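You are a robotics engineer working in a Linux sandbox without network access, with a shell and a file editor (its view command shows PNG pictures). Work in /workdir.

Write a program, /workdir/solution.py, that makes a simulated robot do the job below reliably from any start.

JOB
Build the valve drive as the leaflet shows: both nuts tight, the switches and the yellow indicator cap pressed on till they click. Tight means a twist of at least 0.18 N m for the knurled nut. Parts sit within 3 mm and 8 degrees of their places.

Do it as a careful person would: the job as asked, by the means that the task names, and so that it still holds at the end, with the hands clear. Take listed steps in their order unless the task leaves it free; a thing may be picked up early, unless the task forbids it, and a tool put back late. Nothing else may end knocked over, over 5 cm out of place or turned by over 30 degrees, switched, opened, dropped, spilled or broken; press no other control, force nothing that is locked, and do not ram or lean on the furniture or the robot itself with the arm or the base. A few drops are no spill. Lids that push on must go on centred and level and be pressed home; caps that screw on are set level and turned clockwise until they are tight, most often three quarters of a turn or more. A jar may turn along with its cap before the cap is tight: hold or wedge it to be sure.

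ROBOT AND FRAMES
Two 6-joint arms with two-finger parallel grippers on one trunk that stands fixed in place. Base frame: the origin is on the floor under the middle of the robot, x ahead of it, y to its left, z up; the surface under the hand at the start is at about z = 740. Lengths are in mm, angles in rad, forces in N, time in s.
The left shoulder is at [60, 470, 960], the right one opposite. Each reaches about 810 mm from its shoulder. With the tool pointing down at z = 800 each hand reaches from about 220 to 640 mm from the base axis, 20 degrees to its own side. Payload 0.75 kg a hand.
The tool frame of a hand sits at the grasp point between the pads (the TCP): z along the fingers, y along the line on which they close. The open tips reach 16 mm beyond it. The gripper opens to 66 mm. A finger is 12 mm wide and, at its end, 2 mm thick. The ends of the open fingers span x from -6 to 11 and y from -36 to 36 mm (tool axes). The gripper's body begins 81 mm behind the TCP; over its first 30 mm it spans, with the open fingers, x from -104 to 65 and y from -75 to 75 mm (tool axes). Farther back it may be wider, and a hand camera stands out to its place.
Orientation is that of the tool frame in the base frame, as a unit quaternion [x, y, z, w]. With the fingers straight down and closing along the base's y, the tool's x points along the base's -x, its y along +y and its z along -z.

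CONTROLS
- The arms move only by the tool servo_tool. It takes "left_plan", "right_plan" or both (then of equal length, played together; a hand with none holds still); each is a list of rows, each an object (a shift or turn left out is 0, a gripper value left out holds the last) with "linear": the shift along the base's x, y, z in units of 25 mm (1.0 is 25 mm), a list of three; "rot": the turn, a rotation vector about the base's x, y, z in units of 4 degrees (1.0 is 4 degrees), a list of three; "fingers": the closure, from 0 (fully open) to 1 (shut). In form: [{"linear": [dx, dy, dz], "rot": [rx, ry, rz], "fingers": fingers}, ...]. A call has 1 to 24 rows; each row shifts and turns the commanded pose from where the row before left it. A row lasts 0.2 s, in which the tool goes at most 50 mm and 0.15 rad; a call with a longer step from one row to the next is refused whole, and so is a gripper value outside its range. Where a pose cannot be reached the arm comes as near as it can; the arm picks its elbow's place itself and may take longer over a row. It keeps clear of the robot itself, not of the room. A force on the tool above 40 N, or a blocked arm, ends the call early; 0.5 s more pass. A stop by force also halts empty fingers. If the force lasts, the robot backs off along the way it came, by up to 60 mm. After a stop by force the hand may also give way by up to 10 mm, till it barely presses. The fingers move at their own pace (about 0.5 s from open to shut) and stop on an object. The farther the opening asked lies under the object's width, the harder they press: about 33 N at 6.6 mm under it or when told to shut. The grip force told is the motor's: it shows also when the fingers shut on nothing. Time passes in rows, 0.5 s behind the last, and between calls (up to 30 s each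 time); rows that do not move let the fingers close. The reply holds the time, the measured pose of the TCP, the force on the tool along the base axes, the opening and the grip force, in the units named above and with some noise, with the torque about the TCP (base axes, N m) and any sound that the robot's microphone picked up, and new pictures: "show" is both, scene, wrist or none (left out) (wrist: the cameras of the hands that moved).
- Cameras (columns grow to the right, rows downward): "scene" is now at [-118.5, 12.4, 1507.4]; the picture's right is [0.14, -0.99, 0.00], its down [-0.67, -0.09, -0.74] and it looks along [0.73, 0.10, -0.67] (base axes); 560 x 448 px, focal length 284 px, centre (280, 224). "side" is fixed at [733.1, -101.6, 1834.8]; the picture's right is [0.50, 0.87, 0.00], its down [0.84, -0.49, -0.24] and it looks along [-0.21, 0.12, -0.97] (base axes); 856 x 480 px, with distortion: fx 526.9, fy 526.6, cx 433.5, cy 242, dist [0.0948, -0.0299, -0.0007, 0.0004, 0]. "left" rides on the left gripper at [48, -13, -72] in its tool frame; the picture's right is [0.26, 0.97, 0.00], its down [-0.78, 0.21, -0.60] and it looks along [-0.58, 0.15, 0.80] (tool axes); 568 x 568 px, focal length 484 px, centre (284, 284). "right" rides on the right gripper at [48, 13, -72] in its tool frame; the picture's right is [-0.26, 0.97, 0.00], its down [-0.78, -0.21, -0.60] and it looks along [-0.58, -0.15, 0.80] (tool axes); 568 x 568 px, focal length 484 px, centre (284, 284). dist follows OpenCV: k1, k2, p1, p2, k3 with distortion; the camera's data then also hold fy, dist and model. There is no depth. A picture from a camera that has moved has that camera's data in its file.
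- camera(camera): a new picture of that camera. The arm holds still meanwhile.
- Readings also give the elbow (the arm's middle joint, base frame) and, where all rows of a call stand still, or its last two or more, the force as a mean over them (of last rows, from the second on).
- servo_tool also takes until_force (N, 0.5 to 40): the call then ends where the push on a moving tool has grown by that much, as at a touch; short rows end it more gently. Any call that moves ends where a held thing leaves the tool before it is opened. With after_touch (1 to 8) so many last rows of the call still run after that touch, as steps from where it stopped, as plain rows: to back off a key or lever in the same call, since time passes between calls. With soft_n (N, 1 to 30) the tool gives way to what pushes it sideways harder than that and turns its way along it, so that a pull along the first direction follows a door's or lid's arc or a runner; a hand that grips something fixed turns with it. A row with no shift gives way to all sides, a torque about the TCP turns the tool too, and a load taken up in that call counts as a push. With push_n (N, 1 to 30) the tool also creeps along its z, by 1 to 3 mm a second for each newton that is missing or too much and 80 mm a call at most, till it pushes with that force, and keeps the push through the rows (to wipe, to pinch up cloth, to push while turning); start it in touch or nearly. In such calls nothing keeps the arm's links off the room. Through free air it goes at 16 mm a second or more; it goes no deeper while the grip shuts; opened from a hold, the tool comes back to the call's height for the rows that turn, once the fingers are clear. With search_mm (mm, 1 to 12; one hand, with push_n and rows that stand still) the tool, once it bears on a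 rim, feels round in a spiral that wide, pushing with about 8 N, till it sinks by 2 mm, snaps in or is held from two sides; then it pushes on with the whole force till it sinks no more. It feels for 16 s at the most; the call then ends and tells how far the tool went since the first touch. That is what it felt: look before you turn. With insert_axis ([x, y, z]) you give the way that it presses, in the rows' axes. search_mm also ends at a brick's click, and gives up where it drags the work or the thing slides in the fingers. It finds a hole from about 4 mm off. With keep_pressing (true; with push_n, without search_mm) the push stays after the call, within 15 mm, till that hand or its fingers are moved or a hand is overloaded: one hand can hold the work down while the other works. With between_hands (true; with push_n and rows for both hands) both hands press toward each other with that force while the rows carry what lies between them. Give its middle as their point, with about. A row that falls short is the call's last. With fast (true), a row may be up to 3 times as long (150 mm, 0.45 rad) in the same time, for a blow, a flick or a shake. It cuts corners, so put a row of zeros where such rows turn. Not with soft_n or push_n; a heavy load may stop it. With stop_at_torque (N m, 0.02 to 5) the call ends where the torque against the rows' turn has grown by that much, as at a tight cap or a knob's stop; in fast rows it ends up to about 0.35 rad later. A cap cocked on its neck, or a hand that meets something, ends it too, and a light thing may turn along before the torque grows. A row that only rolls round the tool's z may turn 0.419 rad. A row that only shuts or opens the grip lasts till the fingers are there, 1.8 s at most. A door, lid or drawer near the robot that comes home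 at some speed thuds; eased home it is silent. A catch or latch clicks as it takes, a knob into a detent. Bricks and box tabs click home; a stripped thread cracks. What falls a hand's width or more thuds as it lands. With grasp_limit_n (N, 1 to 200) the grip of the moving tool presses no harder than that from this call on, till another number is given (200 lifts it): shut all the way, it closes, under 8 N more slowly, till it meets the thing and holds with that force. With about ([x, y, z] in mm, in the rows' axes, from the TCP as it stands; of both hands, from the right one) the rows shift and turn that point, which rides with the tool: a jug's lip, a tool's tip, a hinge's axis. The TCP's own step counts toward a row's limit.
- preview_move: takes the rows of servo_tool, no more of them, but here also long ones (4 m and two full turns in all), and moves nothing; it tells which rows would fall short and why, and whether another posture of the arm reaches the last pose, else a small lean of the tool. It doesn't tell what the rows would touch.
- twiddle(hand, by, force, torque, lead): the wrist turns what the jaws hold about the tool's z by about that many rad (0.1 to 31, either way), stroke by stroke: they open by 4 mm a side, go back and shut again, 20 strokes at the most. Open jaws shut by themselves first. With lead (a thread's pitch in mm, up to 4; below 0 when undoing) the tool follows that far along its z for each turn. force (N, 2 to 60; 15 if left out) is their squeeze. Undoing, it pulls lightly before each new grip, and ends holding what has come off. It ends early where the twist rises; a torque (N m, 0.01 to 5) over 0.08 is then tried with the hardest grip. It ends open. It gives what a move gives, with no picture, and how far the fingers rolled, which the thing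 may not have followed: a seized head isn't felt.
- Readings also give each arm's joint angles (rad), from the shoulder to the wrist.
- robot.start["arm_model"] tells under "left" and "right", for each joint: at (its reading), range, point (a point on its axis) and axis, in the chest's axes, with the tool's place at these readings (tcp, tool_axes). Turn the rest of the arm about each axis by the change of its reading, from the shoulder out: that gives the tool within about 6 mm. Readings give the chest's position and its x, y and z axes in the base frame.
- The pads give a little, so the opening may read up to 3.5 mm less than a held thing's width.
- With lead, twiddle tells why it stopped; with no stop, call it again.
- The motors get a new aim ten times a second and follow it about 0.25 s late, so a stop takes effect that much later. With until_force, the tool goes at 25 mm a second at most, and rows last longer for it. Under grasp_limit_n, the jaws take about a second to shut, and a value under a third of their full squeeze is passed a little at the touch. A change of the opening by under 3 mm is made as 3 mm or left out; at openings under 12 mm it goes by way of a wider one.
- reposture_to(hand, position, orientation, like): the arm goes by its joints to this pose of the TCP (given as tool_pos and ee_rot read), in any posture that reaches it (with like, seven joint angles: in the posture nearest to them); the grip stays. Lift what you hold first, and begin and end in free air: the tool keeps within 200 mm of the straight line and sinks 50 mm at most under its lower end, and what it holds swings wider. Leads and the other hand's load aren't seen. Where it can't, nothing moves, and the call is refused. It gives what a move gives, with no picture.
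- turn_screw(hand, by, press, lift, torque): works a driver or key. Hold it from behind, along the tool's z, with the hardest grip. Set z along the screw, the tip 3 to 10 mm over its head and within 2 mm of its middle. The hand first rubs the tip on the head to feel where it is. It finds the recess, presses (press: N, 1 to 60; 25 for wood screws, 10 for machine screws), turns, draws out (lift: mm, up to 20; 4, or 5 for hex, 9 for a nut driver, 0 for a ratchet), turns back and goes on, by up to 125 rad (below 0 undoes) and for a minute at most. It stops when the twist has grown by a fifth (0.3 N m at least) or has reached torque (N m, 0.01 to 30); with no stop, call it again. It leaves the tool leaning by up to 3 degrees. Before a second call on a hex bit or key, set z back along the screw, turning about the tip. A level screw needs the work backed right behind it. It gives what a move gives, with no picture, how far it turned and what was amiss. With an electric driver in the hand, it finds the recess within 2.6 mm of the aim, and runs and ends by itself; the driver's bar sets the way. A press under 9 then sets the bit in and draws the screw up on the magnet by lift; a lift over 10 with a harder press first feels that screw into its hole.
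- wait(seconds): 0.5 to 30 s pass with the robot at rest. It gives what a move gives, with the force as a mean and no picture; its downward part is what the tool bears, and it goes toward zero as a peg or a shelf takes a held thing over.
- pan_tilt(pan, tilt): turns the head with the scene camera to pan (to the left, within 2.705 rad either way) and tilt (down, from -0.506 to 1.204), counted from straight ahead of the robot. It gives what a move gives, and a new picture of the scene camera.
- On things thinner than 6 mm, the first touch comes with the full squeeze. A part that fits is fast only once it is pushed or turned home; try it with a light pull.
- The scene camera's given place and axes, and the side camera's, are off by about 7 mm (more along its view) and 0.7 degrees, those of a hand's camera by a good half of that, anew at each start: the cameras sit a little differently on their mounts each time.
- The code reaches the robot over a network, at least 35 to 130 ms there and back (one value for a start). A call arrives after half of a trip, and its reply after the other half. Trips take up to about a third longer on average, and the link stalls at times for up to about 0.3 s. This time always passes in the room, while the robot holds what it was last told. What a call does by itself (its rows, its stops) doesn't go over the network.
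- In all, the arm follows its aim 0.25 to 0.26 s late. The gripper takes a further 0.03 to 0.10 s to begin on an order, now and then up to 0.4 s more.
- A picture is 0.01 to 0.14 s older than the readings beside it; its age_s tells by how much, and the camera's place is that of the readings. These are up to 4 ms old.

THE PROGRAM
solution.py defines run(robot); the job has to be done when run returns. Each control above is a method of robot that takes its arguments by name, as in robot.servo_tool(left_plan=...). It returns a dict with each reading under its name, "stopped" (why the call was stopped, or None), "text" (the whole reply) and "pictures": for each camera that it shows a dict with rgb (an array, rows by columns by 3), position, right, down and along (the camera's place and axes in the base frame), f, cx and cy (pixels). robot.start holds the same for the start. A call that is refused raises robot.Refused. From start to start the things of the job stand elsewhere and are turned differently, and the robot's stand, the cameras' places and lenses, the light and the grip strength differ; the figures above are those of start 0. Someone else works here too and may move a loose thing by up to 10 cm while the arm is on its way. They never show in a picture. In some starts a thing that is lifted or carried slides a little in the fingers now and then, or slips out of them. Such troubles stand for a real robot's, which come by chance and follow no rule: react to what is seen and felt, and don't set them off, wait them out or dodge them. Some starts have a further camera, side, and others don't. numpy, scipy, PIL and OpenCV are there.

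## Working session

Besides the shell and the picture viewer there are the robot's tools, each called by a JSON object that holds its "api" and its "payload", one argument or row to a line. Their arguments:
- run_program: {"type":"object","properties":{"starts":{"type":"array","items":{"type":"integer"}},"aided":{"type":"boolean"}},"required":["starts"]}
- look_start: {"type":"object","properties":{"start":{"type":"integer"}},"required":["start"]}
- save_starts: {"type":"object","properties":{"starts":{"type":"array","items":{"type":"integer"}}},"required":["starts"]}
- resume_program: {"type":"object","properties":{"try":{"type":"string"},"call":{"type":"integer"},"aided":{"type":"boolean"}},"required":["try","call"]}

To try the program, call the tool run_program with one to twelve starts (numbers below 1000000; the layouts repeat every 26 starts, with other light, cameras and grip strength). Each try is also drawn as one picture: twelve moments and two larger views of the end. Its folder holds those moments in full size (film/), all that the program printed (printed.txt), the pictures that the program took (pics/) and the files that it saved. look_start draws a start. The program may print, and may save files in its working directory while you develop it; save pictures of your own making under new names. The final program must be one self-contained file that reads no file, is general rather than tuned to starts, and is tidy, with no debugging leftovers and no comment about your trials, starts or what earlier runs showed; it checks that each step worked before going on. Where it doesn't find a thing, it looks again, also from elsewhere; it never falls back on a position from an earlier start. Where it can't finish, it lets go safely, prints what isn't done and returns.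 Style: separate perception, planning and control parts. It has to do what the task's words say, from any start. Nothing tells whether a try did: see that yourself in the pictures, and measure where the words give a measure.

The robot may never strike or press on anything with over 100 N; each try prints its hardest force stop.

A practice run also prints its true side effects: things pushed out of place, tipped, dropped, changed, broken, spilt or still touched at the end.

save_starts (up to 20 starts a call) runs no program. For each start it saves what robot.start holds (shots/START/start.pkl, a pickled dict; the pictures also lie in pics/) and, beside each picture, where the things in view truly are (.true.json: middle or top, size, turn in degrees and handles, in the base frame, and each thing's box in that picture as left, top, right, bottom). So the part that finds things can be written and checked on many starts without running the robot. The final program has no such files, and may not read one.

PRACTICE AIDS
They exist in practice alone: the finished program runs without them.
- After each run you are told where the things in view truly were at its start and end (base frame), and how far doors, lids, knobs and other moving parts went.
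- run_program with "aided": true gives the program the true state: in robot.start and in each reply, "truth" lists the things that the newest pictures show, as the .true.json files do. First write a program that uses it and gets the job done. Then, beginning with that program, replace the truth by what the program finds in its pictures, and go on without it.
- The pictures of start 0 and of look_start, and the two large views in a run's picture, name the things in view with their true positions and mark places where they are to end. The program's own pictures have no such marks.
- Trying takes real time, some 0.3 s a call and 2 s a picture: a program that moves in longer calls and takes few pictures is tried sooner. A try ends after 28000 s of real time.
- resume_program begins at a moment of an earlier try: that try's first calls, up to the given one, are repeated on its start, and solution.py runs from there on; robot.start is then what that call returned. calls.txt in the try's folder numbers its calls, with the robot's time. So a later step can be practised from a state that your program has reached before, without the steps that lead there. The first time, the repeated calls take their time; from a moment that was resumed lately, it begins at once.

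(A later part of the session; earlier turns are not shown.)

```bash
cd /workdir && cat src/s45_planning.py
```

```text
from s42_spotting import *  # LINK

# =====================================================================================
# Planning: grasps, chains of regrasps, routes and viewpoints
# =====================================================================================

PICK_GAP, RELEASE_GAP, STROKE_GAP = 4.5, 3.0, 5.0        # between an opened finger and the part
HOOK_GAP = 9.0                           # between a part and the fingers that come down behind it
OVERHEAD = 22.0                          # between a part that is brought over the casting and its guide
LOOK_BACK = 42.0                         # from a grasp to the pose that looks at it
ROLL_STROKES = (22, 19, 16, 11)          # of the pads that roll a nut down
ROLL_OPENING = 29.0
TOPPLE = 58 * DEG                        # a gear let go on its edge at this tilt falls flat
LENIENT = 1.22                           # limit of strain for a move that is under way
REGRASP = 3.0                            # cost of one more move, in units of strain


def grasp_at(point, azimuth, lean, ahead=4.3):
    """The leaning tool pose whose fingertips reach down to a point, and this far past it."""
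    R = tool_axes(azimuth, lean)
    past = ahead * np.clip(lean / (45 * DEG), -1, 1) * rot_z(azimuth) @ X
    return pose(point + past + 5 * abs(np.sin(lean)) * Z - R @ TIP, R)


class Grasps:
    """All grasps of a kind of part: tool poses in its frame, by grasp and by symmetric copy."""

    def __init__(self, kind, tumbled):
        count = kind.copies or 36
        copies = np.array([pose(R=rot_z(2 * np.pi * i / count)) for i in range(count)])
        leans = range(-100, 101, 5) if kind is SWITCH else range(-32, 57, 4)
        depths = (4.3, 0.0) if tumbled or kind is SWITCH else (4.3,)
        rows = []
        for order, (azimuths, width, points) in enumerate(kind.holds):
            makeshift = order > 0 and not kind.copies
            for azimuth, lean, (rank, point), ahead in itertools.product(azimuths, leans, enumerate(points), depths):
                cost = (lean / 35) ** 2 + 0.5 * rank + 0.4 * (ahead == 0) + 1.5 * makeshift
                rows.append((grasp_at(point, azimuth * DEG, lean * DEG, ahead), width, cost))
            # A part that has tumbled is gripped round its waist, from any side.
            waist = width if kind.copies else round(2 * kind.body.cylinders[:, 2].max())
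            for azimuth, lean, ahead in itertools.product(azimuths, range(-180, 180, 8), depths * (tumbled and not makeshift)):
                R = tool_axes(azimuth * DEG, lean * DEG)
                rows.append((pose(kind.centre + points[0][1] * Y - R @ (TIP - ahead * Z), R), waist, 2.5 + (ahead == 0)))
        body_points = gripper_points("left", 0)[1]
        rows = [(copies @ T, *rest) for T, *rest in rows if kind.body.distance(apply(T, body_points)).min() > 8]
        self.poses, self.widths, self.costs = map(np.array, zip(*rows))


grasps_of = functools.lru_cache(None)(Grasps)


def backed_off(tools, distance=LOOK_BACK, upward=1.0):
    """Tool poses moved away from a part: backward, and by this much of that upward."""
    way = upward * Z - tools[..., :3, 2]
    tools = tools.copy()
    tools[..., :3, 3] += distance * way / np.maximum(np.linalg.norm(way, axis=-1, keepdims=True), 1e-6)
    return tools


def centred(in_hand, planned):
    """Where closing fingers bring a part: the grasp's errors across the fingers are squeezed out."""
    error = gap(in_hand, planned)
    centre = apply(in_hand, apply(inv(planned), TIP))
    T = turned(in_hand, -error[3:] * [1, 0, 1], centre)
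    return shifted(T, -centre[1] * Y)


def laid_flat(kind, T):
    """Pose T turned about the part's lowest corner till it lies level; the plate turns about its length only."""
    corners = apply(T, kind.body.corners())
    up = unit(Z - T[2, 0] * T[:3, 0]) if kind is TOP_PLATE else Z
    return turned(T, shortest_turn(T[:3, 2], up), corners[np.argmin(corners[:, 2])])


def toppled(kind, T):
    """The pose in which a part comes to rest when it is let go at pose T."""
    falls = kind in GEARS and abs(angle_between(T[:3, 2], Z) - TOPPLE) < DEG
    return laid_flat(kind, T) if falls or (kind is TOP_PLATE and abs(T[2, 1]) > DEG) else T


def guises(part):
    """The poses that a part may be gripped as having, since the closing fingers tilt it a little."""
    poses = [part.pose]
    if 2 * DEG < angle_between(part.pose[:3, 2], Z) < 16 * DEG:
        poses.append(laid_flat(part.kind, part.pose))
    if part.kind is TOP_PLATE and part.pose[2, 3] > BENCH_Z + TRAY_FLOOR + 6.5:
        poses += [part.pose @ pose(R=rot_x(tilt * DEG)) for tilt in (6, -6)]
    return poses


class Transfer:
    """One hand takes the part with a grasp and sets it down, on its seat or on the bench."""

    def __init__(self, hand, width, grasp, goal, seated):
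        self.hand, self.width, self.grasp, self.goal, self.seated = hand, width, grasp, goal, seated
        self.slant = pose()              # of the pose that the part is taken to have, from the one it has

    def tool(self, part):
        return part.pose @ self.slant @ self.grasp


class Planner:
    def __init__(self, room):
        self.room = room
        self.shunned = []                # (hand, tool pose) at which something has gone wrong

    def strain(self, hand, tools, limit=1.0):
        cost = strain(hand, tools, self.room.calibration.offsets(hand), limit)
        for T in (T for shunned_hand, T in self.shunned if shunned_hand == hand):
            near = np.linalg.norm(tools[..., :3, 3] - T[:3, 3], axis=-1) < 12
            cost = cost + 2.0 * (near & ((tools[..., :3, :3] * T[:3, :3]).sum((-1, -2)) > 1 + 2 * np.cos(20 * DEG)))
        return cost

    def handling(self, hand, tools, lift, limit):
        """Strain at these poses and behind them; the hand also has to be able to go straight up from them."""
        raised = tools.copy()
        raised[..., 2, 3] += lift
        cost = self.strain(hand, tools, limit) + 0.3 * self.strain(hand, backed_off(tools), limit)
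        return np.where(np.linalg.norm(wrist_of(hand, raised), axis=-1) < REACH + 15 * limit - 13, cost, np.inf)

    def crowding(self, hand, tools, width, finger_gap, without, lenient=False):
        """Cost of how near the gripper comes to other things at each of these poses, shut and opened."""
        closing = np.vstack([gripper_points(hand, width + share * finger_gap)[0] for share in (0, 1)])
        fingers = np.vstack([gripper_points(hand, width + 2 * finger_gap)[0], closing[closing[:, 2] > 5]])
        by_fingers = self.room.clearance(spread_out(tools, fingers), without).min(-1)
        by_body = self.room.clearance(spread_out(tools, gripper_points(hand, width)[1]), without).min(-1)
        cost = (np.maximum(5 - by_fingers, 0) / 2.2) ** 2 + (np.maximum(18 - by_body, 0) / 7) ** 2
        return np.where((by_fingers > 0.6 - lenient) & (by_body > 6 - 2 * lenient), cost, np.inf)

    def efforts(self, hand, part, T, limit, finger_gap=None):
        """Cost of each grasp on the part at pose T; without a finger gap, other things are ignored."""
        grasps = grasps_of(part.kind, part.tumbled)
        tools = T @ grasps.poses
        tips = (spread_out(tools, TIP + np.array([-5 * X, 5 * X]))[..., 2].min(-1)
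                - np.abs(tools[..., 2, 1]) * (grasps.widths[:, None] / 2 + PICK_GAP))
        floor = min(self.room.floor(apply(T, part.kind.centre)), apply(T, part.corners)[:, 2].min() + 0.5)
        above = (tips > floor + 0.3) & (tools[..., 2, 2] < -0.45)
        lowest = spread_out(tools[above], OUTERMOST)[..., 2].min(-1) - BENCH_Z - TRAY_FLOOR
        cost = np.full(above.shape, np.inf)
        cost[above] = (self.handling(hand, tools[above], self.room.lift(part, T, OVERHEAD), limit)
                       + np.where(lowest < 7, np.inf, (np.maximum(20 - lowest, 0) / 8) ** 2))
        if finger_gap is not None:
            for width in np.unique(grasps.widths):
                chosen = np.isfinite(cost) & (grasps.widths == width)[:, None]
                cost[chosen] += self.crowding(hand, tools[chosen], width, finger_gap, part)
        return cost

    def free_spots(self, part, margin):
        """Points of the bench among and before the trays, how much room each has, and that area's sides."""
        room = self.room
        known = [*room.trays.values(), Thing(room.assembly, room.calibration.casting())]
        corners = np.vstack([apply(thing.pose, thing.corners) for thing in known])
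        before = apply(room.edge, apply(inv(room.edge), corners) * [0, 1, 1] + 50 * X)
        outline = ConvexHull(np.vstack([corners, before])[:, :2])
        grid = lattice(*(np.arange(a, b, 14) for a, b in zip(outline.min_bound, outline.max_bound)), [BENCH_Z])
        grid = grid[(grid[:, :2] @ outline.equations[:, :2].T + outline.equations[:, 2]).max(-1) < -6]
        room_left = room.clearance(np.stack([grid + z * Z for z in (7, 20, 35)]), part).min(0)
        return grid[room_left > margin], room_left[room_left > margin], outline.equations

    def resting_poses(self, part):
        """Poses in which the part could be set down, within reach of either hand or both."""
        kind = part.kind
        if kind is TOP_PLATE:
            return self.plate_rests(part)
        lies = kind.lies if part.tumbled or kind in (WHEEL, SWITCH) else kind.lies[:1]
        lies = [lie for lie in lies if lie[2, 2] > -0.95 and abs(lie[2, 0]) < (0.9 if kind is SWITCH else 2)]
        if part.tumbled and kind in GEARS:
            down = rot_y(-TOPPLE) @ -Z
            lies.append(lying(down, kind.centre, ((kind.body.corners() - kind.centre) @ down).max() - 1))
        extent = max(np.linalg.norm(apply(lie, part.corners)[:, :2], axis=1).max() for lie in lies)
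        grid, room_left, _ = self.free_spots(part, min(extent + 7, FAR - 1))
        reach = np.array([np.linalg.norm(grid[:, :2] - SHOULDER[hand][:2], axis=1) for hand in HANDS])
        merits = room_left - np.maximum(reach.min(0) - 480, 0) / 10 - np.maximum(330 - grid[:, 0], 0) / 10
        merits = merits - np.maximum(np.vstack([reach.max(0) - 600, reach - 450]), 0) / 10
        poses = []
        for which in (0, 1, 2, 0, 0, 1, 2, 0, 0, 0, 0, 0, 0, 0)[:14 if len(lies) == 1 else 9]:
            if np.isfinite(merits).any():
                spot = grid[np.argmax(merits[which])]
                merits[:, np.linalg.norm(grid - spot, axis=1) < 50] = -np.inf
                poses += [pose([*spot[:2], self.room.floor(spot)], rot_z(yaw)) @ lie for lie in lies
                          for yaw in np.arange(12 if kind.copies or lie[2, 2] < 0.9 else 1) * np.pi / 6]
        return poses

    def plate_rests(self, plate):
        """Poses in which both long edges of the plate lie firmly on the bench, a tray or its rims."""
        room = self.room
        grid, _, sides = self.free_spots(plate, -FAR)
        poses = np.array([pose(spot, rot_z(yaw)) for spot in grid for yaw in np.arange(12) * np.pi / 12])
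        ends = spread_out(poses, lattice((-110, 110), (-26, 26), [0]))[..., :2]
        poses = poses[(ends @ sides[:, :2].T + sides[:, 2]).max((1, 2)) < 70]
        for xs, ys, least in ((range(-100, 101, 50), [0], 27), (range(-110, 111, 11), range(-26, 27, 13), 7)):
            footprints = spread_out(poses, lattice(xs, ys, [TRAY_RIM]))
            poses = poses[room.clearance(footprints, plate, *room.trays.values()).min(-1) > least]
        xs, slopes, rests = np.arange(-114, 115, 2.0), np.arange(-6, 7) * 0.5 * DEG, {}
        underside = lattice(xs, (-20, 20, -30, -10, 0, 10, 30), [0]).reshape(len(xs), -1, 3)
        for T in np.random.default_rng(0).permutation(poses):
            cell = tuple(np.round(np.r_[T[:2, 3] / 45, 10 * T[:2, 0]]))
            if cell in rests:
                continue
            lifts = room.ground(apply(T, underside)) - slopes[:, None, None] * xs[:, None]
            best = np.argmin(lifts.max((1, 2)))
            touching = lifts[best, :, :2] > lifts[best].max() - 0.7
            if all(touching[np.abs(xs - middle) < 46].any(0).all() for middle in (-61, 61)):
                rests[cell] = pose([*T[:2, 3], lifts[best].max()], T[:3, :3] @ rot_y(-slopes[best]))
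        return [T @ pose(R=rot_z(turn)) for T in rests.values() for turn in (0, np.pi)]

    def transfer(self, part, seat):
        """The first move of the cheapest chain that brings the part to its seat, or None."""
        actual = part.pose
        for taken_as in guises(part):
            part.pose = taken_as
            move = self._first_move(part, seat)
            part.pose = actual
            if move:
                move.slant = inv(actual) @ taken_as
                return move
        return None

    def _first_move(self, part, seat):
        best = self._chain(part, [part.pose, seat], 1.0)
        within_reach = any(np.isfinite(self.efforts(hand, part, part.pose, 1.13)).any() for hand in HANDS)
        if within_reach and (best is None or best[0] > 2 * REGRASP):
            poses = [part.pose, seat] + self.resting_poses(part)
            best = self._chain(part, poses, 1.0) or self._chain(part, poses, 1.13)

    def _chain(self, part, poses, limit):
        """Cost and first move of the cheapest way from pose 0 to pose 1; collisions are tested only as needed."""
        grasps, exact = grasps_of(part.kind, part.tumbled), {}
        starts = poses[:2] + [toppled(part.kind, T) for T in poses[2:]]

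        def costs(T, hand, finger_gap=None):
            return self.efforts(hand, part, T, limit, finger_gap).astype(np.float32)

        def table(places):
            return np.array([[costs(T, hand).min(1) + grasps.costs / 2 for hand in HANDS] for T in places], np.float32)
        leave = table(poses)
        take = np.array([row if T is start else table([start])[0] for row, T, start in zip(leave, poses, starts)])
        leave[1] += grasps.costs / 2
        moves = np.array([(leave + row).min((1, 2)) for row in take]) + REGRASP
        while True:
            onward = np.where(np.arange(len(poses)) == 1, 0, np.inf)
            for _ in range(5):
                onward = np.minimum(onward, (moves + onward).min(1))
            if not np.isfinite(onward[0]):
                return None
            legs, a = [], 0
            while a != 1:
                b = int(np.argmin(moves[a] + onward))
                legs.append((a, b, *np.unravel_index(np.argmin(take[a] + leave[b]), take[a].shape)))
                a = b
            untested = {(i, h) for a, b, h, _ in legs for i in (a, b) if (i, h) not in exact}
            if not untested:
                _, b, h, index = legs[0]
                taken, left = (grasps.poses[index, np.argmin(exact[i, h][index])] for i in (0, b))
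                return onward[0], Transfer(HANDS[h], grasps.widths[index], taken, poses[b] @ left @ inv(taken), b == 1)
            for i, h in untested:
                exact[i, h] = costs(poses[i], HANDS[h], RELEASE_GAP if i == 1 else PICK_GAP)
                leave[i, h] = exact[i, h].min(1) + grasps.costs / (1 + (i != 1))
                take[i, h] = leave[i, h] if starts[i] is poses[i] else take[i, h]
                moves[i], moves[:, i] = ((rows + row).min((1, 2)) + REGRASP for rows, row in ((leave, take[i]), (take, leave[i])))

    def slide_cost(self, part, shift):
        """How far off and how cramped a part lies after a slide; infinite if something is in its way."""
        far = max(min(norm((part.middle + shift - SHOULDER[hand])[:2]) for hand in HANDS) - 500, 0) / 8
        if part.kind is TOP_PLATE:
            return far
        skin = apply(part.pose, np.vstack([part.corners, part.body.points[::3]]))
        gaps = self.room.clearance(skin + np.linspace(0, 1, 9)[:, None, None] * shift, part).min(1)
        on_bench = apply(inv(self.room.edge), part.middle + shift)[0] > part.kind.radius + 15
        return far + max(15 - gaps[-1], 0) / 2 if on_bench and gaps.min() > min(gaps[0], 2) - 0.7 else np.inf

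    def hooking(self, part):
        """The hand, its pose behind a part, its opening and the shift that slides the part nearer or free; or None."""
        options, corners = [], apply(part.pose, part.corners)
        opening = round(min(0.6 * part.kind.radius, 50))
        for turn, length in itertools.product(range(90, 450, 180 if part.kind is TOP_PLATE else 30), (40, 28, 16)):
            back = rot_z(heading(part.pose[:3, 0]) + turn * DEG) @ X
            outcome = self.slide_cost(part, (HOOK_GAP - length) * back)
            behind = part.middle + (((corners - part.middle) @ back).max() + HOOK_GAP + 2) * back
            for aside in (0, -1, 1) if np.isfinite(outcome) else ():
                place = behind + aside * opening / 2 * np.cross(Z, back)
                track = lattice(range(-length - 8, 9, 2), (-opening / 2, opening / 2), [0]) @ rot_z(-heading(back))
                place[2], heights = self.room.ground(place + track).max(), np.arange(4, 24)
                inside = apply(inv(part.pose), place - 14 * back + heights[:, None] * Z)
                catch = heights[part.body.distance(inside) < 0]
                for hand, lean in itertools.product(HANDS, range(8, 53, 6)) if len(catch) else ():
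                    azimuth = bearing(hand, place)
                    R = tool_axes(azimuth + wrap(heading(back) - azimuth, np.pi), lean * DEG)
                    T = pose(place + (1.5 + 5 * np.sin(lean * DEG)) * Z - R @ TIP, R)
                    tools = np.array([shifted(T, -share * length * back) for share in (0, 0.5, 1)])
                    cost = self.handling(hand, tools, 30, 1.0).max()
                    fingers = apply(inv(part.pose) @ T, gripper_points(hand, opening)[0])
                    if np.isfinite(cost) and part.body.distance(fingers).min() > 1:
                        cost += 0.3 * self.crowding(hand, tools, opening, 0, part).max() + (lean / 30) ** 2
                        cost += outcome + 1.5 * max(7 - catch.max(), 0) + 0.3 * abs(aside)
                        options.append((cost, (hand, T, opening, -length * back)))
        return cheapest(options)

    def can_grip(self, hand, tool, width, finger_gap, part):
        crowding = self.crowding(hand, tool[None], width, finger_gap, part, True)[0]
        return bool(np.isfinite(self.strain(hand, tool, LENIENT) + crowding))

    def placement(self, hand, part, in_hand, width, goals, finger_gap):
        """Of these poses for a held part and their symmetric copies, the easiest one, or None."""
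        copies = part.kind.copies or 72
        goals = np.array([goal @ pose(R=rot_z(2 * np.pi * i / copies)) for goal in goals for i in range(copies)])
        tools = goals @ inv(in_hand)
        cost = self.handling(hand, tools, self.room.lift(part, goals[0], OVERHEAD), LENIENT)
        cost[tools[:, 2, 2] > -0.35] = np.inf
        easiest = [i for i in np.argsort(cost)[:150] if np.isfinite(cost[i])]
        if not easiest:
            return None
        cost = cost[easiest] + self.crowding(hand, tools[easiest], width, finger_gap, part, True)
        return goals[easiest[np.argmin(cost)]] if np.isfinite(cost.min()) else None

    def stroke(self, nut, place, longest=300 * DEG):
        """The hand, the grasp and the clockwise angle of the best stroke for screwing a nut down, or None."""
        count, best = 120, (0.0, None)
        most = round(longest / (2 * np.pi) * count)
        for hand, lean in itertools.product(HANDS, range(0, 69, 4)):
            grasp = grasp_at((4.0 if lean < 14 else 5.0) * Z, 0, lean * DEG)
            grasps = np.array([pose(R=rot_z(-2 * np.pi * i / count)) for i in range(count)]) @ grasp
            cost = np.maximum(self.strain(hand, place @ grasps), 0.5 * self.strain(hand, backed_off(place @ grasps), LENIENT))
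            easy = cost < 2.4
            if min(easy.sum(), most) * (1 - lean / 130) <= best[0]:
                continue
            cost[~easy] = np.inf
            cost[easy] += 3 * self.crowding(hand, place @ grasps[easy], NUT_WIDTH, STROKE_GAP, nut)
            for first in np.flatnonzero(cost < 3):
                run = np.roll(cost, -first)[:most]
                length = int(np.argmax(np.r_[run > 3, True]))
                merit = (length - 1) * (1 - lean / 130) / (1 + 0.3 * run[:length].mean() + 0.15 * run[:length].max())
                if length > 4 and merit > best[0]:
                    best = merit, (hand, grasps[first], 2 * np.pi * (length - 1) / count)
        return best[1]

    def rolling(self, nut, place):
        """The hand, its first pose in the nut's frame and its way, to roll a nut between open pads; or None."""
        options = []
        for hand, lean, turn, length in itertools.product(HANDS, range(40, 69, 4), range(-40, 41, 8), ROLL_STROKES):
            azimuth = bearing(hand, place[:3, 3]) + turn * DEG - heading(place[:3, 0])
            R, way = tool_axes(azimuth, lean * DEG), length * rot_z(azimuth) @ X
            first = pose((2.5 + 5 * np.sin(lean * DEG)) * Z - R @ TIP, R)
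            tools = place @ np.array([shifted(first, share * way) for share in (0, 0.5, 1)])
            cost = self.strain(hand, tools, 1.1).max() + ROLL_STROKES[0] / length
            edge_rise = (length - 5 * np.cos(lean * DEG)) * np.tan((79 - lean) * DEG)      # of the pads, at the nut
            if np.isfinite(cost) and edge_rise < 9.5:
                cost += self.crowding(hand, tools, ROLL_OPENING, 5, nut).max()
                options.append((cost + ((lean - 50) / 12) ** 2 + (turn / 30) ** 2, (hand, first, way)))
        return cheapest(options)

    def pressing(self, part):
        """The hand, its pose in the part's frame and its lowest point, to press a part home from above; or None."""
        height, opening, azimuths = PRESSED[part.kind]
        options = []
        for hand, (rank, azimuth), lean in itertools.product(HANDS, enumerate(azimuths), range(-24, 49, 8)):
            R, point = tool_axes(azimuth * DEG, lean * DEG), TIP + 4.5 * np.sign(lean) * X
            T = pose(height * Z - R @ point, R)
            cost = self.handling(hand, part.pose @ T, 8, 1.0)
            if np.isfinite(cost):
                cost += self.crowding(hand, (part.pose @ T)[None], opening, 0, part)[0]
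                options.append((cost + (lean / 25) ** 2 + 0.15 * rank * (part.kind is SWITCH), (hand, T, point)))
        return cheapest(options)

    def lookout(self, hand, tool, opening):
        """A free pose behind a grasp from which to look at it, and the widest free opening there."""
        for distance, upward, wide in itertools.product((LOOK_BACK, 58, 75), (0.35, 1.0), (FULL_OPENING, opening)):
            T = backed_off(tool, distance, upward)
            skin = apply(T, np.vstack(gripper_points(hand, round(wide))))
            if np.isfinite(self.strain(hand, T)) and self.room.clearance(skin).min() > 9:
                return T, wide
        return backed_off(tool), opening

    def viewpoint(self, hand, target, distance, lean=-10 * DEG, turn=0.0, lowest=BENCH_Z + 90):
        """A free tool pose whose camera sees the target past the fingertips, as near as may be to the wish."""
        mount = nominal_mount(hand)[:3, 3]
        aim = mount + distance * unit(np.array([-0.41, -mount[1] / 110, 0.91]))
        wishes = sorted(itertools.product(range(9), (0, -1, 1, -2, 2, -3, 3)), key=lambda w: w[0] + 1.3 * abs(w[1]))
        axes = [tool_axes(bearing(hand, target) + turn + 0.3 * b, lean + 0.13 * a) for a, b in wishes]
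        tools = np.array([pose(target - R @ aim, R) for R in axes])
        points = np.vstack(gripper_points(hand, FULL_OPENING))
        for T in tools[self.strain(hand, tools) < 0.8]:
            skin = apply(T, points)
            if skin[:, 2].min() > lowest and self.room.clearance(skin).min() > 20:
                return T
        return None

    def route(self, hand, start, goal, points, without):
        """Joint angles of a way on which these points of the tool pass over everything, or None."""
        offsets = self.room.calibration.offsets(hand)

        def lowest_clearance(a, b):
            count = int(np.abs(b - a).max() / 0.03) + 2
            skin = spread_out(np.array([forward(hand, q + offsets) for q in np.linspace(a, b, count)]), points)
            return np.minimum(self.room.clearance(skin, without), skin[..., 2] - BENCH_Z - TRAY_FLOOR).min(1)

        def raised(q, height):
            T = forward(hand, q + offsets)
            wrist = wrist_of(hand, T)
            lift = (height - apply(T, TIP)[2]) / norm(wrist[:2])
            return inverse(hand, shifted(T, rot(unit(np.cross(wrist, Z)) * lift) @ wrist - wrist)) - offsets
        straight = lowest_clearance(start, goal)
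        if straight.min() >= min(22, straight[0] - 1, straight[-1] - 1) and np.median(straight) >= 22:
            return [goal]
        top = max(apply(forward(hand, q + offsets), TIP)[2] for q in (start, goal))
        for lift in (0, 20, 40, 65, 95, 130, 170):
            a, b = raised(start, top + lift), raised(goal, top + lift)
            if lowest_clearance(a, b).min() >= 22:
                return [a, b, goal]
        return None
```

```bash
cd /workdir && cat src/s60_handling.py src/s70_building.py
```

```text
from s55_eyes import *  # LINK

# =====================================================================================
# Control: picking parts up, setting them down and guiding them onto their seats
# =====================================================================================

HOVER = 5.0              # between a held part and the top of its guide


class Handler:
    def __init__(self, eyes):
        self.eyes, self.planner = eyes, eyes.planner
        self.room, self.calibration = eyes.room, eyes.calibration
        self.picked_at = None
        self.misses = 0                  # how often in a row the fingers have not got hold of a part
        self.balks = 0                   # how often in a row a part has not come down where it was to stand

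    def pick(self, part, transfer):
        """Look at the part from behind the grasp, grip it and lift it."""
        arm, width = self.eyes.use(transfer.hand), transfer.width
        opening = min(width + 2 * PICK_GAP, FULL_OPENING)
        for _ in range(3):
            planned = transfer.tool(part)
            arm.travel(*self.planner.lookout(arm.hand, planned, opening))
            if not self.eyes.inspect(self.eyes.snap(arm), part):
                self.fail(arm, planned, "the %s is not where it was" % part.kind.name)
            tool = transfer.tool(part)
            log("look", gap(tool, planned) * [1, 1, 1, 57, 57, 57], part.quality)  # LINK
            if not self.planner.can_grip(arm.hand, tool, width, PICK_GAP, part):
                raise Setback("the %s cannot be gripped as planned" % part.kind.name)
            if norm(gap(tool, planned)[:3]) < 9:
                break
        self.misses += 1
        arm.move(backed_off(tool, 30), opening=opening)
        if not (arm.move(tool, 12) and arm.settle(tool, side=1.3, height=1.0, turn=1.5 * DEG)):
            off = apply(arm.tool, TIP) - apply(tool, TIP)
            if arm.stopped or off[2] > 2.3 or norm(off[:2]) > 2.8 + part.kind.radius / 50:
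                log("at grasp", gap(arm.tool, tool) * [1, 1, 1, 57, 57, 57], arm.force)  # LINK
                arm.move(backed_off(tool))
                self.fail(arm, tool, "the fingers did not get round the %s" % part.kind.name)
        in_hand = inv(arm.tool) @ part.pose
        arm.grip(0)
        log("closed", arm.opening, width, gap(arm.tool, tool) * [1, 1, 1, 57, 57, 57])  # LINK
        if not width - 4 < arm.opening < width + 0.3:
            arm.grip(opening)
            arm.move(backed_off(tool))
            self.fail(arm, tool, "the fingers did not close on the %s" % part.kind.name)
        arm.held, arm.width, part.fast, self.picked_at, self.misses = part, width, False, arm.tool, 0
        arm.in_hand = arm.gripped = centred(in_hand, inv(transfer.grasp))
        arm.move(shifted(arm.tool, self.room.lift(part, part.pose, HOVER) * Z), 12)
        self.eyes.check_hold(arm, self.eyes.snap(arm))
        return arm

    def fail(self, arm, tool, reason):
        self.planner.shunned.append((arm.hand, tool))
        raise Setback(reason)

    def release(self, arm, finger_gap):
        """Open the fingers and go back to where the part can be seen."""
        part, opening = arm.held, min(arm.width + 2 * finger_gap, FULL_OPENING)
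        part.pose, arm.held = arm.tool @ arm.in_hand, None
        arm.grip(opening)
        T, wide = self.planner.lookout(arm.hand, arm.tool, opening)
        arm.move(T, 14)
        if wide > opening:
            arm.grip(wide)

    def placement(self, arm, goals, finger_gap):
        return self.planner.placement(arm.hand, arm.held, arm.in_hand, arm.width, goals, finger_gap)

    def set_down(self, arm, goals):
        """Stand the held part in one of these poses, or else back where it came from."""
        part = arm.held
        for _ in range(3):
            goal, gripped = self.placement(arm, goals, PICK_GAP), arm.gripped
            if goal is None:
                goal = self.placement(arm, self.planner.resting_poses(part), PICK_GAP)
            tool = self.picked_at if goal is None else goal @ inv(arm.in_hand)
            arm.travel(shifted(tool, 22 * Z))
            self.eyes.check_hold(arm, self.eyes.snap(arm))
            if arm.gripped is gripped:
                break
        tool = tool if goal is None else goal @ inv(arm.in_hand)
        arm.move(shifted(tool, 5 * Z), 10)
        for depth in (1.5, 4.0, 6.5):
            arm.move(shifted(tool, -depth * Z), 4, free=False)
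            log("down", depth, gap(arm.tool, tool) * [1, 1, 1, 57, 57, 57])  # LINK
            if arm.stopped or arm.tool[2, 3] > tool[2, 3] - depth + 1.5:
                break
        self.balks = self.balks + 1 if arm.tool[2, 3] > tool[2, 3] + 7 else 0
        if 0 < self.balks < 3:
            self.fail(arm, tool, "the %s did not come down to the bench" % part.kind.name)
        self.release(arm, PICK_GAP)
        part.pose = toppled(part.kind, part.pose if goal is None else goal)
        self.eyes.inspect(self.eyes.snap(arm), part)

    def drag(self, part):
        """Slide a part a little nearer or into the open, with the fingertips behind it; False if there is no way."""
        self.misses = 0
        if not self.eyes.examine(part):
            raise Setback("the %s is not where it was" % part.kind.name)
        plan = self.planner.hooking(part)
        if plan is None:
            return False
        hand, tool, opening, pull = plan
        arm = self.eyes.use(hand)
        arm.travel(shifted(tool, 30 * Z), opening)
        log("drag", hand, angle_between(tool[:3, 2], -Z) / DEG, pull)  # LINK
        if arm.move(tool, 10):
            arm.settle(tool, side=3.0, height=1.5, turn=3 * DEG)
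        if arm.stopped or norm(apply(arm.tool, TIP) - apply(tool, TIP)) > 5:
            arm.move(shifted(tool, 30 * Z))
            self.fail(arm, tool, "the fingers did not get behind the %s" % part.kind.name)
        arm.move(shifted(tool, pull), 6, free=False)
        slid = (arm.tool[:3, 3] - tool[:3, 3]) @ unit(pull) - HOOK_GAP
        part.pose = shifted(part.pose, max(slid, 0) * unit(pull))
        arm.move(shifted(arm.tool, -4 * unit(pull)), 6, free=False)
        arm.move(shifted(arm.tool, 30 * Z), 12)
        self.room.lose(part)             # it has turned and tilted on its way, so it has to be found anew
        self.room.trays[part.kind.side].quality = 0.0
        return True

    def over(self, arm, rest, height):
        """The tool's pose with the held part at this height over its place (casting's frame)."""
        return self.calibration.casting() @ shifted(rest, (height - rest[2, 3]) * Z) @ inv(arm.in_hand)

    def height(self, arm):
        return self.room.on_casting(arm.tool @ arm.in_hand)[2, 3]

    def look_down(self, arm):
        picture = self.eyes.snap(arm)
        self.eyes.check_hold(arm, picture)
        self.calibration.loosen(0.4)
        return self.eyes.learn_casting(picture)

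    def bring_over(self, arm, step):
        """Carry the held part to high over its seat; the pose (casting's frame) in which it is to be put on."""
        for _ in range(4):
            goal, gripped = self.placement(arm, [self.calibration.casting() @ step.rest], RELEASE_GAP), arm.gripped
            if goal is None:
                raise Setback("the %s cannot be put on as it is held" % step.kind.name)
            rest = self.room.on_casting(goal)
            arm.travel(self.over(arm, rest, max(self.room.top() + 12, step.entries[0] + OVERHEAD)))
            self.look_down(arm)
            if arm.gripped is gripped:
                break
        return rest

    def lower(self, arm, rest, height, stride, free=False):
        arm.move(self.over(arm, rest, height), stride, free=free)
        log("lower", height - rest[2, 3], gap(self.room.on_casting(arm.tool @ arm.in_hand), rest) * [1, 1, 1, 57, 57, 57], arm.force, arm.stopped or "")  # LINK

    def thread(self, arm, step, rest, leeway):
        """Lower the held part onto its guides, helping it in where it catches; False if it stays caught."""
        floor, foot = rest[2, 3], arm.in_hand[:3, 3]
        stages = [(max(entry - 7, floor - 2), (entry - 1.5 + max(entry - 7, floor)) / 2, 4) for entry in step.entries]
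        if step.entries[-1] > floor + 20:
            stages.append((step.entries[-1] - 15, step.entries[-1] - 11, 6))
        for height, passed, stride in stages + [(floor - 2, floor + 2.5, 8)]:
            if self.height(arm) > height + 2.8:
                self.lower(arm, rest, height, stride)
            if self.height(arm) > passed + leeway:
                arm.push(-8 * Z, foot)
                log("helped", gap(self.room.on_casting(arm.tool @ arm.in_hand), rest) * [1, 1, 1, 57, 57, 57], arm.force)  # LINK
                if self.height(arm) > passed + leeway:
                    return False
        return True

    def put_on(self, arm, step):
        """Guide the held part onto its place, trying anew beside where it catches. It stays in the fingers."""
        rest, gripped, hover = self.bring_over(arm, step), arm.gripped, step.entries[0] + HOVER
        for attempt in range(8):
            aimed = shifted(rest, (0, 0, 1.0, 1.0, 1.0, 1.8, 1.8, 1.8)[attempt] * rot_z(2.2 * attempt) @ X)
            self.lower(arm, aimed, hover + 1, 10, True)
            in_view = self.look_down(arm)
            if arm.gripped is not gripped and norm(gap(self.over(arm, rest, hover), arm.tool)[3:]) > 5 * DEG:
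                self.lower(arm, self.room.on_casting(arm.tool @ arm.in_hand), self.room.top() + 12, 12, True)
                rest, gripped = self.bring_over(arm, step), arm.gripped
                continue
            arm.settle(self.over(arm, aimed, hover), arm.in_hand[:3, 3], side=1.0, height=2.5)
            log("aim", attempt, gap(self.room.on_casting(arm.tool @ arm.in_hand), rest) * [1, 1, 1, 57, 57, 57])  # LINK
            arm.clicked = False
            done = self.thread(arm, step, aimed, 0.2 * attempt)
            self.calibration.loosen(0.5)
            if done:
                return
            self.lower(arm, aimed, hover + 6, 10)
            arm.sync()
            if not in_view:
                self.lower(arm, rest, self.room.top() + 12, 12, True)
                self.eyes.relocate_casting(arm.hand)
                rest, gripped = self.bring_over(arm, step), arm.gripped
        self.lower(arm, rest, self.room.top() + 12, 12, True)
        self.fail(arm, self.over(arm, rest, rest[2, 3]), "the %s does not go onto its seat" % step.kind.name)

    def free_hands(self):
        """Set down what is held, and take the fingers up out of whatever they are near."""
        for arm in self.eyes.arms.values():
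            if arm.held:
                arm.move(shifted(arm.tool, self.room.lift(arm.held, arm.held.pose, HOVER) * Z), 12)
                self.set_down(arm, self.planner.resting_poses(arm.held))
            elif self.room.clearance(apply(arm.tool, arm.skin(arm.opening))).min() < 8:
                if arm.opening < FULL_OPENING - 1 and self.room.clearance(apply(arm.tool, arm.skin(arm.opening))).min() < 1:
                    arm.grip(arm.opening + 2 * RELEASE_GAP)
                arm.move(backed_off(arm.tool), 14)
from s65_fastening import *  # LINK

# =====================================================================================
# The job, step by step
# =====================================================================================

MOST_MOVES = 20          # for one step of the leaflet


class Builder:
    def __init__(self, robot):
        self.room = Room(Calibration())
        self.planner = Planner(self.room)
        self.arms = both_arms(robot, self.planner)
        self.eyes = Eyes(robot, self.arms, self.planner)
        self.handler, self.fastener = Handler(self.eyes), Fastener(self.eyes)

    def candidates(self, step):
        """The parts that could serve for the step, the nearest to its seat first."""
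        room, kind = self.room, step.kind
        if kind in room.lost or not room.of_kind(kind):
            self.eyes.find(kind)
        if not room.of_kind(kind):
            raise Setback("the %s was not found" % kind.name)
        return sorted(room.of_kind(kind), key=lambda part: norm(room.on_casting(part.pose)[:3, 3] - step.seat[:3, 3]))

    def bring(self, step, parts):
        """Move one of the parts onto the step's seat, or to where a better grasp can be had."""
        if self.handler.misses >= 3 and step.kind is not TOP_PLATE and self.handler.drag(parts[0]):
            return
        for part in parts:
            transfer = self.planner.transfer(part, self.room.calibration.casting() @ step.rest)
            if transfer:
                break
        else:
            if self.handler.drag(parts[0]):
                return
            self.room.lose(parts[0])
            raise Setback("no hand can bring the %s to its seat" % step.kind.name)
        log("transfer", transfer.hand, transfer.seated, "lean", angle_between(transfer.tool(part)[:3, 2], -Z) / DEG, part.middle)  # LINK
        arm = self.handler.pick(part, transfer)
        if not transfer.seated:
            self.handler.set_down(arm, [transfer.goal])
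            return
        self.handler.put_on(arm, step)
        if part.kind in PRESSED:
            self.fastener.press_held(arm)
        self.handler.release(arm, RELEASE_GAP)
        part.pose = self.room.calibration.casting() @ (step.seat if part.fast else step.rest)

    def advance(self, step):
        """Make the next move of a step; True once the step is seen to be done."""
        room, parts = self.room, self.candidates(step)
        part, place = parts[0], room.on_casting(parts[0].pose)
        if not part.threaded:
            if not step.holds(place):
                self.bring(step, parts)
                return False
            if not self.eyes.check_on_casting(part, step):
                raise Setback("the %s is not in its place" % part.kind.name)
        if part.kind is NUT and not part.fast:
            self.fastener.tighten(step, part)
        elif part.kind in PRESSED and not part.fast:
            self.fastener.press(step, part)
        else:
            room.fit(step, part)
        return step in room.fitted

    def carry_out(self, step):
        reason, upset = "the %s does not stay in its place" % step.kind.name, False
        log("==", step.kind.name)  # LINK
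        for _ in range(MOST_MOVES):
            try:
                self.handler.free_hands()
                if upset:
                    upset = False
                    self.eyes.relocate_casting()
                if self.advance(step):
                    return
            except Setback as setback:
                reason, upset = str(setback), True
                log("SETBACK", reason)  # LINK
        raise Setback(reason)

    def withdraw(self):
        """Leave both hands empty and clear of the work."""
        for _ in range(3):
            try:
                self.handler.free_hands()
                for arm in self.arms.values():
                    self.eyes.park(arm)
                return
            except Setback as setback:
                print("While withdrawing:", setback)

    def build(self):
        try:
            self.eyes.survey()
            for step in STEPS:
                self.carry_out(step)
        except Setback as setback:
            print("Stopped:", setback)
        finally:
            self.withdraw()
        undone = [step.kind.name for step in STEPS if step not in self.room.fitted]
        print("Not done: " + ", ".join(undone) if undone else "The valve drive is built.")


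def run(robot):
    Builder(robot).build()
```

```bash
cd /workdir && cat src/s65_fastening.py src/s38_room.py
```

```text
from s60_handling import *  # LINK

# =====================================================================================
# Control: screwing the nuts tight and pressing parts home
# =====================================================================================

TIGHT = 0.2              # N m beyond the wrist's friction, where the job asks for 0.18
SEATED = 0.7             # a nut that is seen this little over its seat may be down on it
NEARLY_DOWN = 2.2        # and one that is seen this high may be down too, if it goes no lower
ROLL_FORCE = 2.5         # of a pad on the side of a nut
LAST_STROKE = 45 * DEG   # enough to tighten a nut that has been rolled down


class Fastener:
    def __init__(self, eyes):
        self.eyes, self.planner = eyes, eyes.planner
        self.room, self.calibration = eyes.room, eyes.calibration

    def push_home(self, arm, point, forces):
        """Press a point of the tool straight down, harder and harder, till a click is heard."""
        at = arm.tool
        for force in forces:
            if arm.clicked:
                break
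            arm.push(-force * Z, point, at, 6 if force < 36 else 30)
            log("push", force, gap(arm.tool, at) * [1, 1, 1, 57, 57, 57], arm.force, arm.clicked, (arm.stopped or "")[:60])  # LINK
        arm.push(-1 * Z, point, stride=15)
        self.calibration.loosen(1.0)
        return arm.clicked

    def press_held(self, arm):
        arm.held.fast = self.push_home(arm, arm.in_hand[:3, 3], (14, 21, 27, 32))

    def press(self, step, part):
        """Press a part home with the fingertips on its top."""
        plan = self.planner.pressing(part)
        if plan is None:
            raise Setback("the %s cannot be reached from above" % part.kind.name)
        hand, touch, point = plan
        arm, place = self.eyes.use(hand), self.room.on_casting(part.pose)
        arm.travel(*self.planner.lookout(hand, part.pose @ touch, 40))
        self.eyes.seen_on_casting(self.eyes.snap(arm), part, place)
        tool = part.pose @ touch
        arm.move(shifted(tool, 8 * Z), 12, PRESSED[part.kind][1])
        arm.settle(shifted(tool, 6 * Z), point, side=1.0, height=2.5)
        arm.clicked = False
        arm.move(shifted(tool, -2 * Z), 4, free=False)
        part.fast = self.push_home(arm, point, (18, 26, 32, 44, 58))
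        arm.move(backed_off(tool), 14, free=False)
        arm.grip(FULL_OPENING)
        if not part.fast:
            self.planner.shunned.append((hand, tool))
            raise Setback("the %s did not click" % part.kind.name)

    def nut_place(self, step, height, angle=0.0):
        """The pose of a nut that stood this high over its seat, after a clockwise turn."""
        sunk = max(height - THREAD_PITCH * angle / (2 * np.pi), 0)
        return self.calibration.casting() @ step.seat @ pose(sunk * Z, rot_z(-angle))

    def gauge(self, arm, step, nut, height):
        """How high a nut stands over its seat, and whether it is seen where it was expected."""
        seen = self.eyes.seen_on_casting(self.eyes.snap(arm), nut, shifted(step.seat, height * Z))
        place = self.room.on_casting(nut.pose)
        if seen and step.holds(place):
            height = float(np.clip(place[2, 3], step.seat[2, 3], step.rest[2, 3]) - step.seat[2, 3])
            nut.threaded |= place[2, 3] < step.rest[2, 3] - 2
        nut.pose = self.nut_place(step, height)
        return height, seen and step.holds(place) and norm(place[:2, 3] - step.seat[:2, 3]) < 1.8

    def look_at(self, arm, step, nut, height, grasp, opening):
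        """Gauge a nut from behind a grasp. If it is not where it was expected, the casting may have been pushed."""
        for looked_again in (False, True):
            self.eyes.use(arm.hand)
            arm.travel(*self.planner.lookout(arm.hand, self.nut_place(step, height) @ grasp, opening))
            height, as_expected = self.gauge(arm, step, nut, height)
            if as_expected or looked_again:
                break
            if nut.threaded:
                self.eyes.relocate_casting(arm.hand)
            elif not self.eyes.check_on_casting(nut, step):
                raise Setback("the nut is not on its post")
        return height

    def tighten(self, step, nut):
        """Screw a nut down till it is tight. Where the wrist has little room, it is rolled most of the way."""
        height = max(self.room.on_casting(nut.pose)[2, 3] - step.seat[2, 3], 0)
        stroke = self.planner.stroke(nut, self.nut_place(step, 0))
        if stroke is None:
            raise Setback("the nut cannot be turned")
        rolling = self.planner.rolling(nut, self.nut_place(step, 0)) if stroke[2] < np.pi else None
        log("stroke", stroke[0], stroke[2] / DEG, angle_between(stroke[1][:3, 2], -Z) / DEG, rolling and angle_between(rolling[1][:3, 2], -Z) / DEG)  # LINK
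        if rolling and height > SEATED:
            height = self.roll_down(step, nut, height, *rolling)
        if rolling and height < 2 * SEATED:
            stroke = self.planner.stroke(nut, self.nut_place(step, 0), LAST_STROKE) or stroke
        self.screw(step, nut, height, *stroke)

    def surround(self, arm, tool, opening):
        """From the lookout, take the opened fingers round a nut."""
        arm.move(backed_off(tool, 25), opening=opening)
        if arm.move(tool, 12):
            arm.settle(tool, side=1.3, height=1.5, turn=2 * DEG)
        if arm.stopped or apply(arm.tool, TIP)[2] > apply(tool, TIP)[2] + 5:
            arm.move(backed_off(tool), 14, free=False)
            self.planner.shunned.append((arm.hand, tool))
            raise Setback("the fingers did not get round the nut")

    def roll(self, arm, start, way, force):
        """One pad draws the nut along on the way out, the other on the way back; False if they have slid off it."""
        across = np.cross(Z, unit(way))
        cycle = [(share, -1) for share in (0, 0, 0.25, 0.5, 0.75, 1)] + [(share, 1) for share in (1, 1, 0.75, 0.5, 0.25, 0)]
        tools = [shifted(start, share * way + side * ((ROLL_OPENING - 25.2) / 2 + 0.07 * share * norm(way)) * across)
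                 for share, side in cycle]
        done = arm.rub(tools, [side * force * across for _, side in cycle])
        off = apply(arm.tool, TIP) - apply(tools[-1], TIP)
        return done and abs(off @ across) < 5 and off[2] < 7

    def roll_down(self, step, nut, height, hand, first, way):
        """Spin a nut down between open fingers, till it is seen to go no lower."""
        def start():
            return self.nut_place(step, 0.6 * height) @ first
        arm, force, before = self.eyes.use(hand), ROLL_FORCE, np.inf
        for _ in range(16):
            height = self.look_at(arm, step, nut, height, first, ROLL_OPENING + 10)
            log("roll", height, force, norm(way))  # LINK
            gain = THREAD_PITCH * norm(way) / 90
            stalled = before - height < 1.5 * gain
            if max(before, height) < SEATED or (stalled and height < NEARLY_DOWN):
                break
            force, before = min(force + stalled, 4.5) if height > NEARLY_DOWN else ROLL_FORCE, height
            self.surround(arm, start(), ROLL_OPENING + 10)
            arm.grip(ROLL_OPENING)
            for cycle in range(int(np.clip(height / gain + 3, 4, 10))):
                if not self.roll(arm, start(), self.nut_place(step, 0)[:3, :3] @ way, force):
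                    log("slid off", cycle, arm.stopped or "")  # LINK
                    way, force = way * max(0.88, ROLL_STROKES[-1] / norm(way)), ROLL_FORCE
                    before = before if cycle > 1 or height < SEATED else np.inf
                    break
                height = max(height - gain, 0)
            arm.move(arm.tool, 8, ROLL_OPENING + 10, free=False)
            arm.move(backed_off(arm.tool), 14, free=False)
            arm.synced = False
            self.calibration.loosen(1.0)
        return height

    def screw(self, step, nut, height, hand, grasp, span):
        """Turn a nut clockwise stroke by stroke, till it is down and stops the wrist time after time."""
        def tool_at(angle):
            return self.nut_place(step, height, angle) @ grasp

        def path(first, last):
            return [arm.joints_for(tool_at(a)) for a in np.linspace(first, last, int(abs(last - first) / 0.07) + 2)[1:]]
        arm, opening = self.eyes.use(hand), NUT_WIDTH + 2 * STROKE_GAP
        upright = angle_between(grasp[:3, 2], -Z) < 14 * DEG
        stops, total, overturned, around = 0, 0.0, 0.0, False
        enough = 2 if span > 25 * DEG else 4
        while not nut.fast:
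            if stops > enough + 3 or total > 9 * 2 * np.pi:
                self.planner.shunned.append((hand, tool_at(0)))
                raise Setback("the nut does not come down tight")
            if around:
                height = self.gauge(arm, step, nut, height)[0]
                arm.settle(tool_at(0), side=1.3, height=1.5, turn=2 * DEG)
            else:
                height = self.look_at(arm, step, nut, height, grasp, opening)
                self.surround(arm, tool_at(0), opening)
            arm.grip(0)
            if abs(arm.opening - NUT_WIDTH) > 3.5:
                arm.grip(opening)
                raise Setback("the fingers did not close on the nut")
            angle = span
            if not arm.follow(path(0, span), 25, free=False, stop_at_torque=TIGHT):
                short = heading(arm.tool[:3, 1]) - heading(tool_at(span)[:3, 1])
                angle = span - np.clip((short + 0.2) % (2 * np.pi) - 0.2, 0, span)
            resisted = "torque" in (arm.stopped or "")
            log("turned", angle / DEG, height, arm.torque @ arm.tool[:3, 2] / arm.tool[2, 2], arm.force, gap(arm.tool, tool_at(angle)) * [1, 1, 1, 57, 57, 57], (arm.stopped or "")[:70])  # LINK
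            if resisted:
                # The hand swings back at a stop, so it ends with a plain turn forward.
                last = min(angle + 15 * DEG, span + 4 * DEG * upright)
                arm.follow(path(angle, last), 25, free=False, rest=1)
                log("snug", arm.torque @ arm.tool[:3, 2] / arm.tool[2, 2], arm.opening)  # LINK
                angle = last
            arm.grip(opening)
            self.calibration.loosen(0.5 if upright else 1.0)
            stops, total = (stops + 1) * resisted, total + max(angle, 0.5)
            overturned += angle * (height < SEATED)
            height = max(height - THREAD_PITCH * angle / (2 * np.pi), 0)
            # Fingers too weak to stop the wrist slip on the seated nut, and then it is as tight as they can make it.
            nut.fast = (stops >= enough and height < SEATED * (2 + stops - enough)) or overturned > 3.3 * np.pi
            around = upright and not nut.fast
            if around:
                arm.sync()
                arm.follow(path(angle, 0), swing=0.35 if span > np.pi else ROW_TURN)
            else:
                arm.move(backed_off(arm.tool), 14)
        nut.pose, nut.threaded = self.nut_place(step, 0), True
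from s22_job import *  # LINK
from s35_calibration import *  # LINK

# =====================================================================================
# Perception: what is believed to stand on the bench
# =====================================================================================

FAR = 30.0               # clearances beyond this do not matter


class Thing:
    def __init__(self, body, T, kind=None, quality=0.0):
        self.body, self.pose, self.kind, self.quality = body, T, kind, quality
        self.corners = body.corners()
        self.threaded = False            # of a nut: it has begun to go down its post
        self.fast = False                # screwed tight or clicked home

    @property
    def middle(self):
        return apply(self.pose, [0, 0, self.kind.height / 2])

    @property
    def tumbled(self):
        return bool(self.pose[2, 2] < (-0.3 if self.kind is SWITCH else 0.9))


class Room:
    """The casting with what is fitted to it, the trays, the leaflet and the loose parts."""

    def __init__(self, calibration):
        self.calibration = calibration
        self.assembly = casting_body()
        self.casting_found = False
        self.fitted = []
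        self.trays = {}
        self.leaflet = None
        self.edge = None                 # a frame on the bench's near edge, with x into the bench
        self.parts = []
        self.lost = {}                   # by kind, where a part that has gone was last

    def things(self):
        casting = Thing(self.assembly, self.calibration.casting()) if self.casting_found else None
        return [thing for thing in (casting, self.leaflet, *self.trays.values(), *self.parts) if thing]

    def of_kind(self, kind):
        return [part for part in self.parts if part.kind is kind]

    def missing(self, kind):
        wanted = sum(step.kind is kind and step not in self.fitted for step in STEPS)
        return wanted - len(self.of_kind(kind))

    def note(self, found):
        """Take in a part that was seen, unless a better sighting claims its place or its kind is complete."""
        rivals = [part for part in self.parts if norm(part.middle - found.middle) < (60 if found.kind is TOP_PLATE else 13)
                  and (part.kind is TOP_PLATE) == (found.kind is TOP_PLATE)]
        if not rivals and self.missing(found.kind) <= 0:
            rivals = sorted(self.of_kind(found.kind), key=lambda part: part.quality)[:1] or [found]
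        if all(part.quality < found.quality for part in rivals):
            self.parts = [part for part in self.parts if part not in rivals] + [found]

    def has_room_for(self, part):
        """Whether a sighting can be a loose part: it is on the bench, and neither inside anything nor fitted."""
        place = self.on_casting(pose(part.middle))[:3, 3]
        return (apply(inv(self.edge), part.middle)[0] > -10 and part.middle[2] > BENCH_Z
                and self.leaflet.body.distance(apply(inv(self.leaflet.pose), part.middle)) > 5
                and all(norm(place - step.seat[:3, 3] - step.kind.height / 2 * Z) > (6, 14)[step.kind.colour == part.kind.colour]
                        for step in self.fitted))

    def lose(self, part):
        self.parts.remove(part)
        self.lost[part.kind] = part.middle

    def on_casting(self, T):
        return inv(self.calibration.casting()) @ T

    def is_on_casting(self, T):
        return bool((np.abs(self.on_casting(T)[:2, 3]) < [115, 45]).all())

    def top(self):
        """Height of the assembly as it stands."""
        return float(self.assembly.corners()[:, 2].max())

    def lift(self, part, T, margin):
        """How far a part at pose T has to go straight up to be free; on the casting, with this margin."""
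        foot = apply(T, part.corners)[:, 2].min() - BENCH_Z
        return max(self.top() + margin - foot, 12) if self.is_on_casting(T) else 28.0

    def carry_along(self, before):
        """What lies on the casting has moved with it from this pose."""
        for part in self.parts:
            if self.is_on_casting(part.pose):
                part.pose = self.calibration.casting() @ inv(before) @ part.pose

    def fit(self, step, part):
        """The part has become one with the casting. Teeth and cams may turn, so their edges are not used."""
        self.parts.remove(part)
        self.fitted.append(step)
        self.assembly.add(part.body, step.seat, 0.0 if part.kind.yaw_period else 0.8)

    def floor(self, point):
        """Height of the bench or tray under a point."""
        for tray in self.trays.values():
            if (np.abs(apply(inv(tray.pose), [*point[:2], 0])[:2]) < [103, 117]).all():
                return BENCH_Z + TRAY_FLOOR
        return BENCH_Z

    def ground(self, points):
        """Heights of the bench, or of a tray's floor, rim or rests, under these points."""
        heights = np.zeros(points.shape[:-1])
        for side, tray in self.trays.items():
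            cells = np.clip(np.round(apply(inv(tray.pose), points)[..., :2]).astype(int) + 125, 0, 250)
            heights = np.maximum(heights, tray_relief(side)[cells[..., 0], cells[..., 1]])
        return np.where(apply(inv(self.edge), points)[..., 0] < 15, 0, BENCH_Z + heights)

    def clearance(self, points, *without):
        """Distance of points from everything that stands up from the bench and the trays' floors."""
        flat = points.reshape(-1, 3)
        nearest = np.full(len(flat), FAR)
        x, y, z = np.ascontiguousarray(flat.T)
        for thing in self.things():
            if thing in without:
                continue
            corners = apply(thing.pose, thing.corners)
            low, high = corners.min(0) - FAR, corners.max(0) + FAR
            near = np.flatnonzero((z < high[2]) & (x > low[0]) & (x < high[0]) & (y > low[1]) & (y < high[1]))
            for some in np.split(near, range(20000, len(near), 20000)):
                distance = thing.body.distance(apply(inv(thing.pose), flat[some]))
                nearest[some] = np.minimum(nearest[some], distance - 6 * (thing is self.leaflet))
        return nearest.reshape(points.shape[:-1])
```

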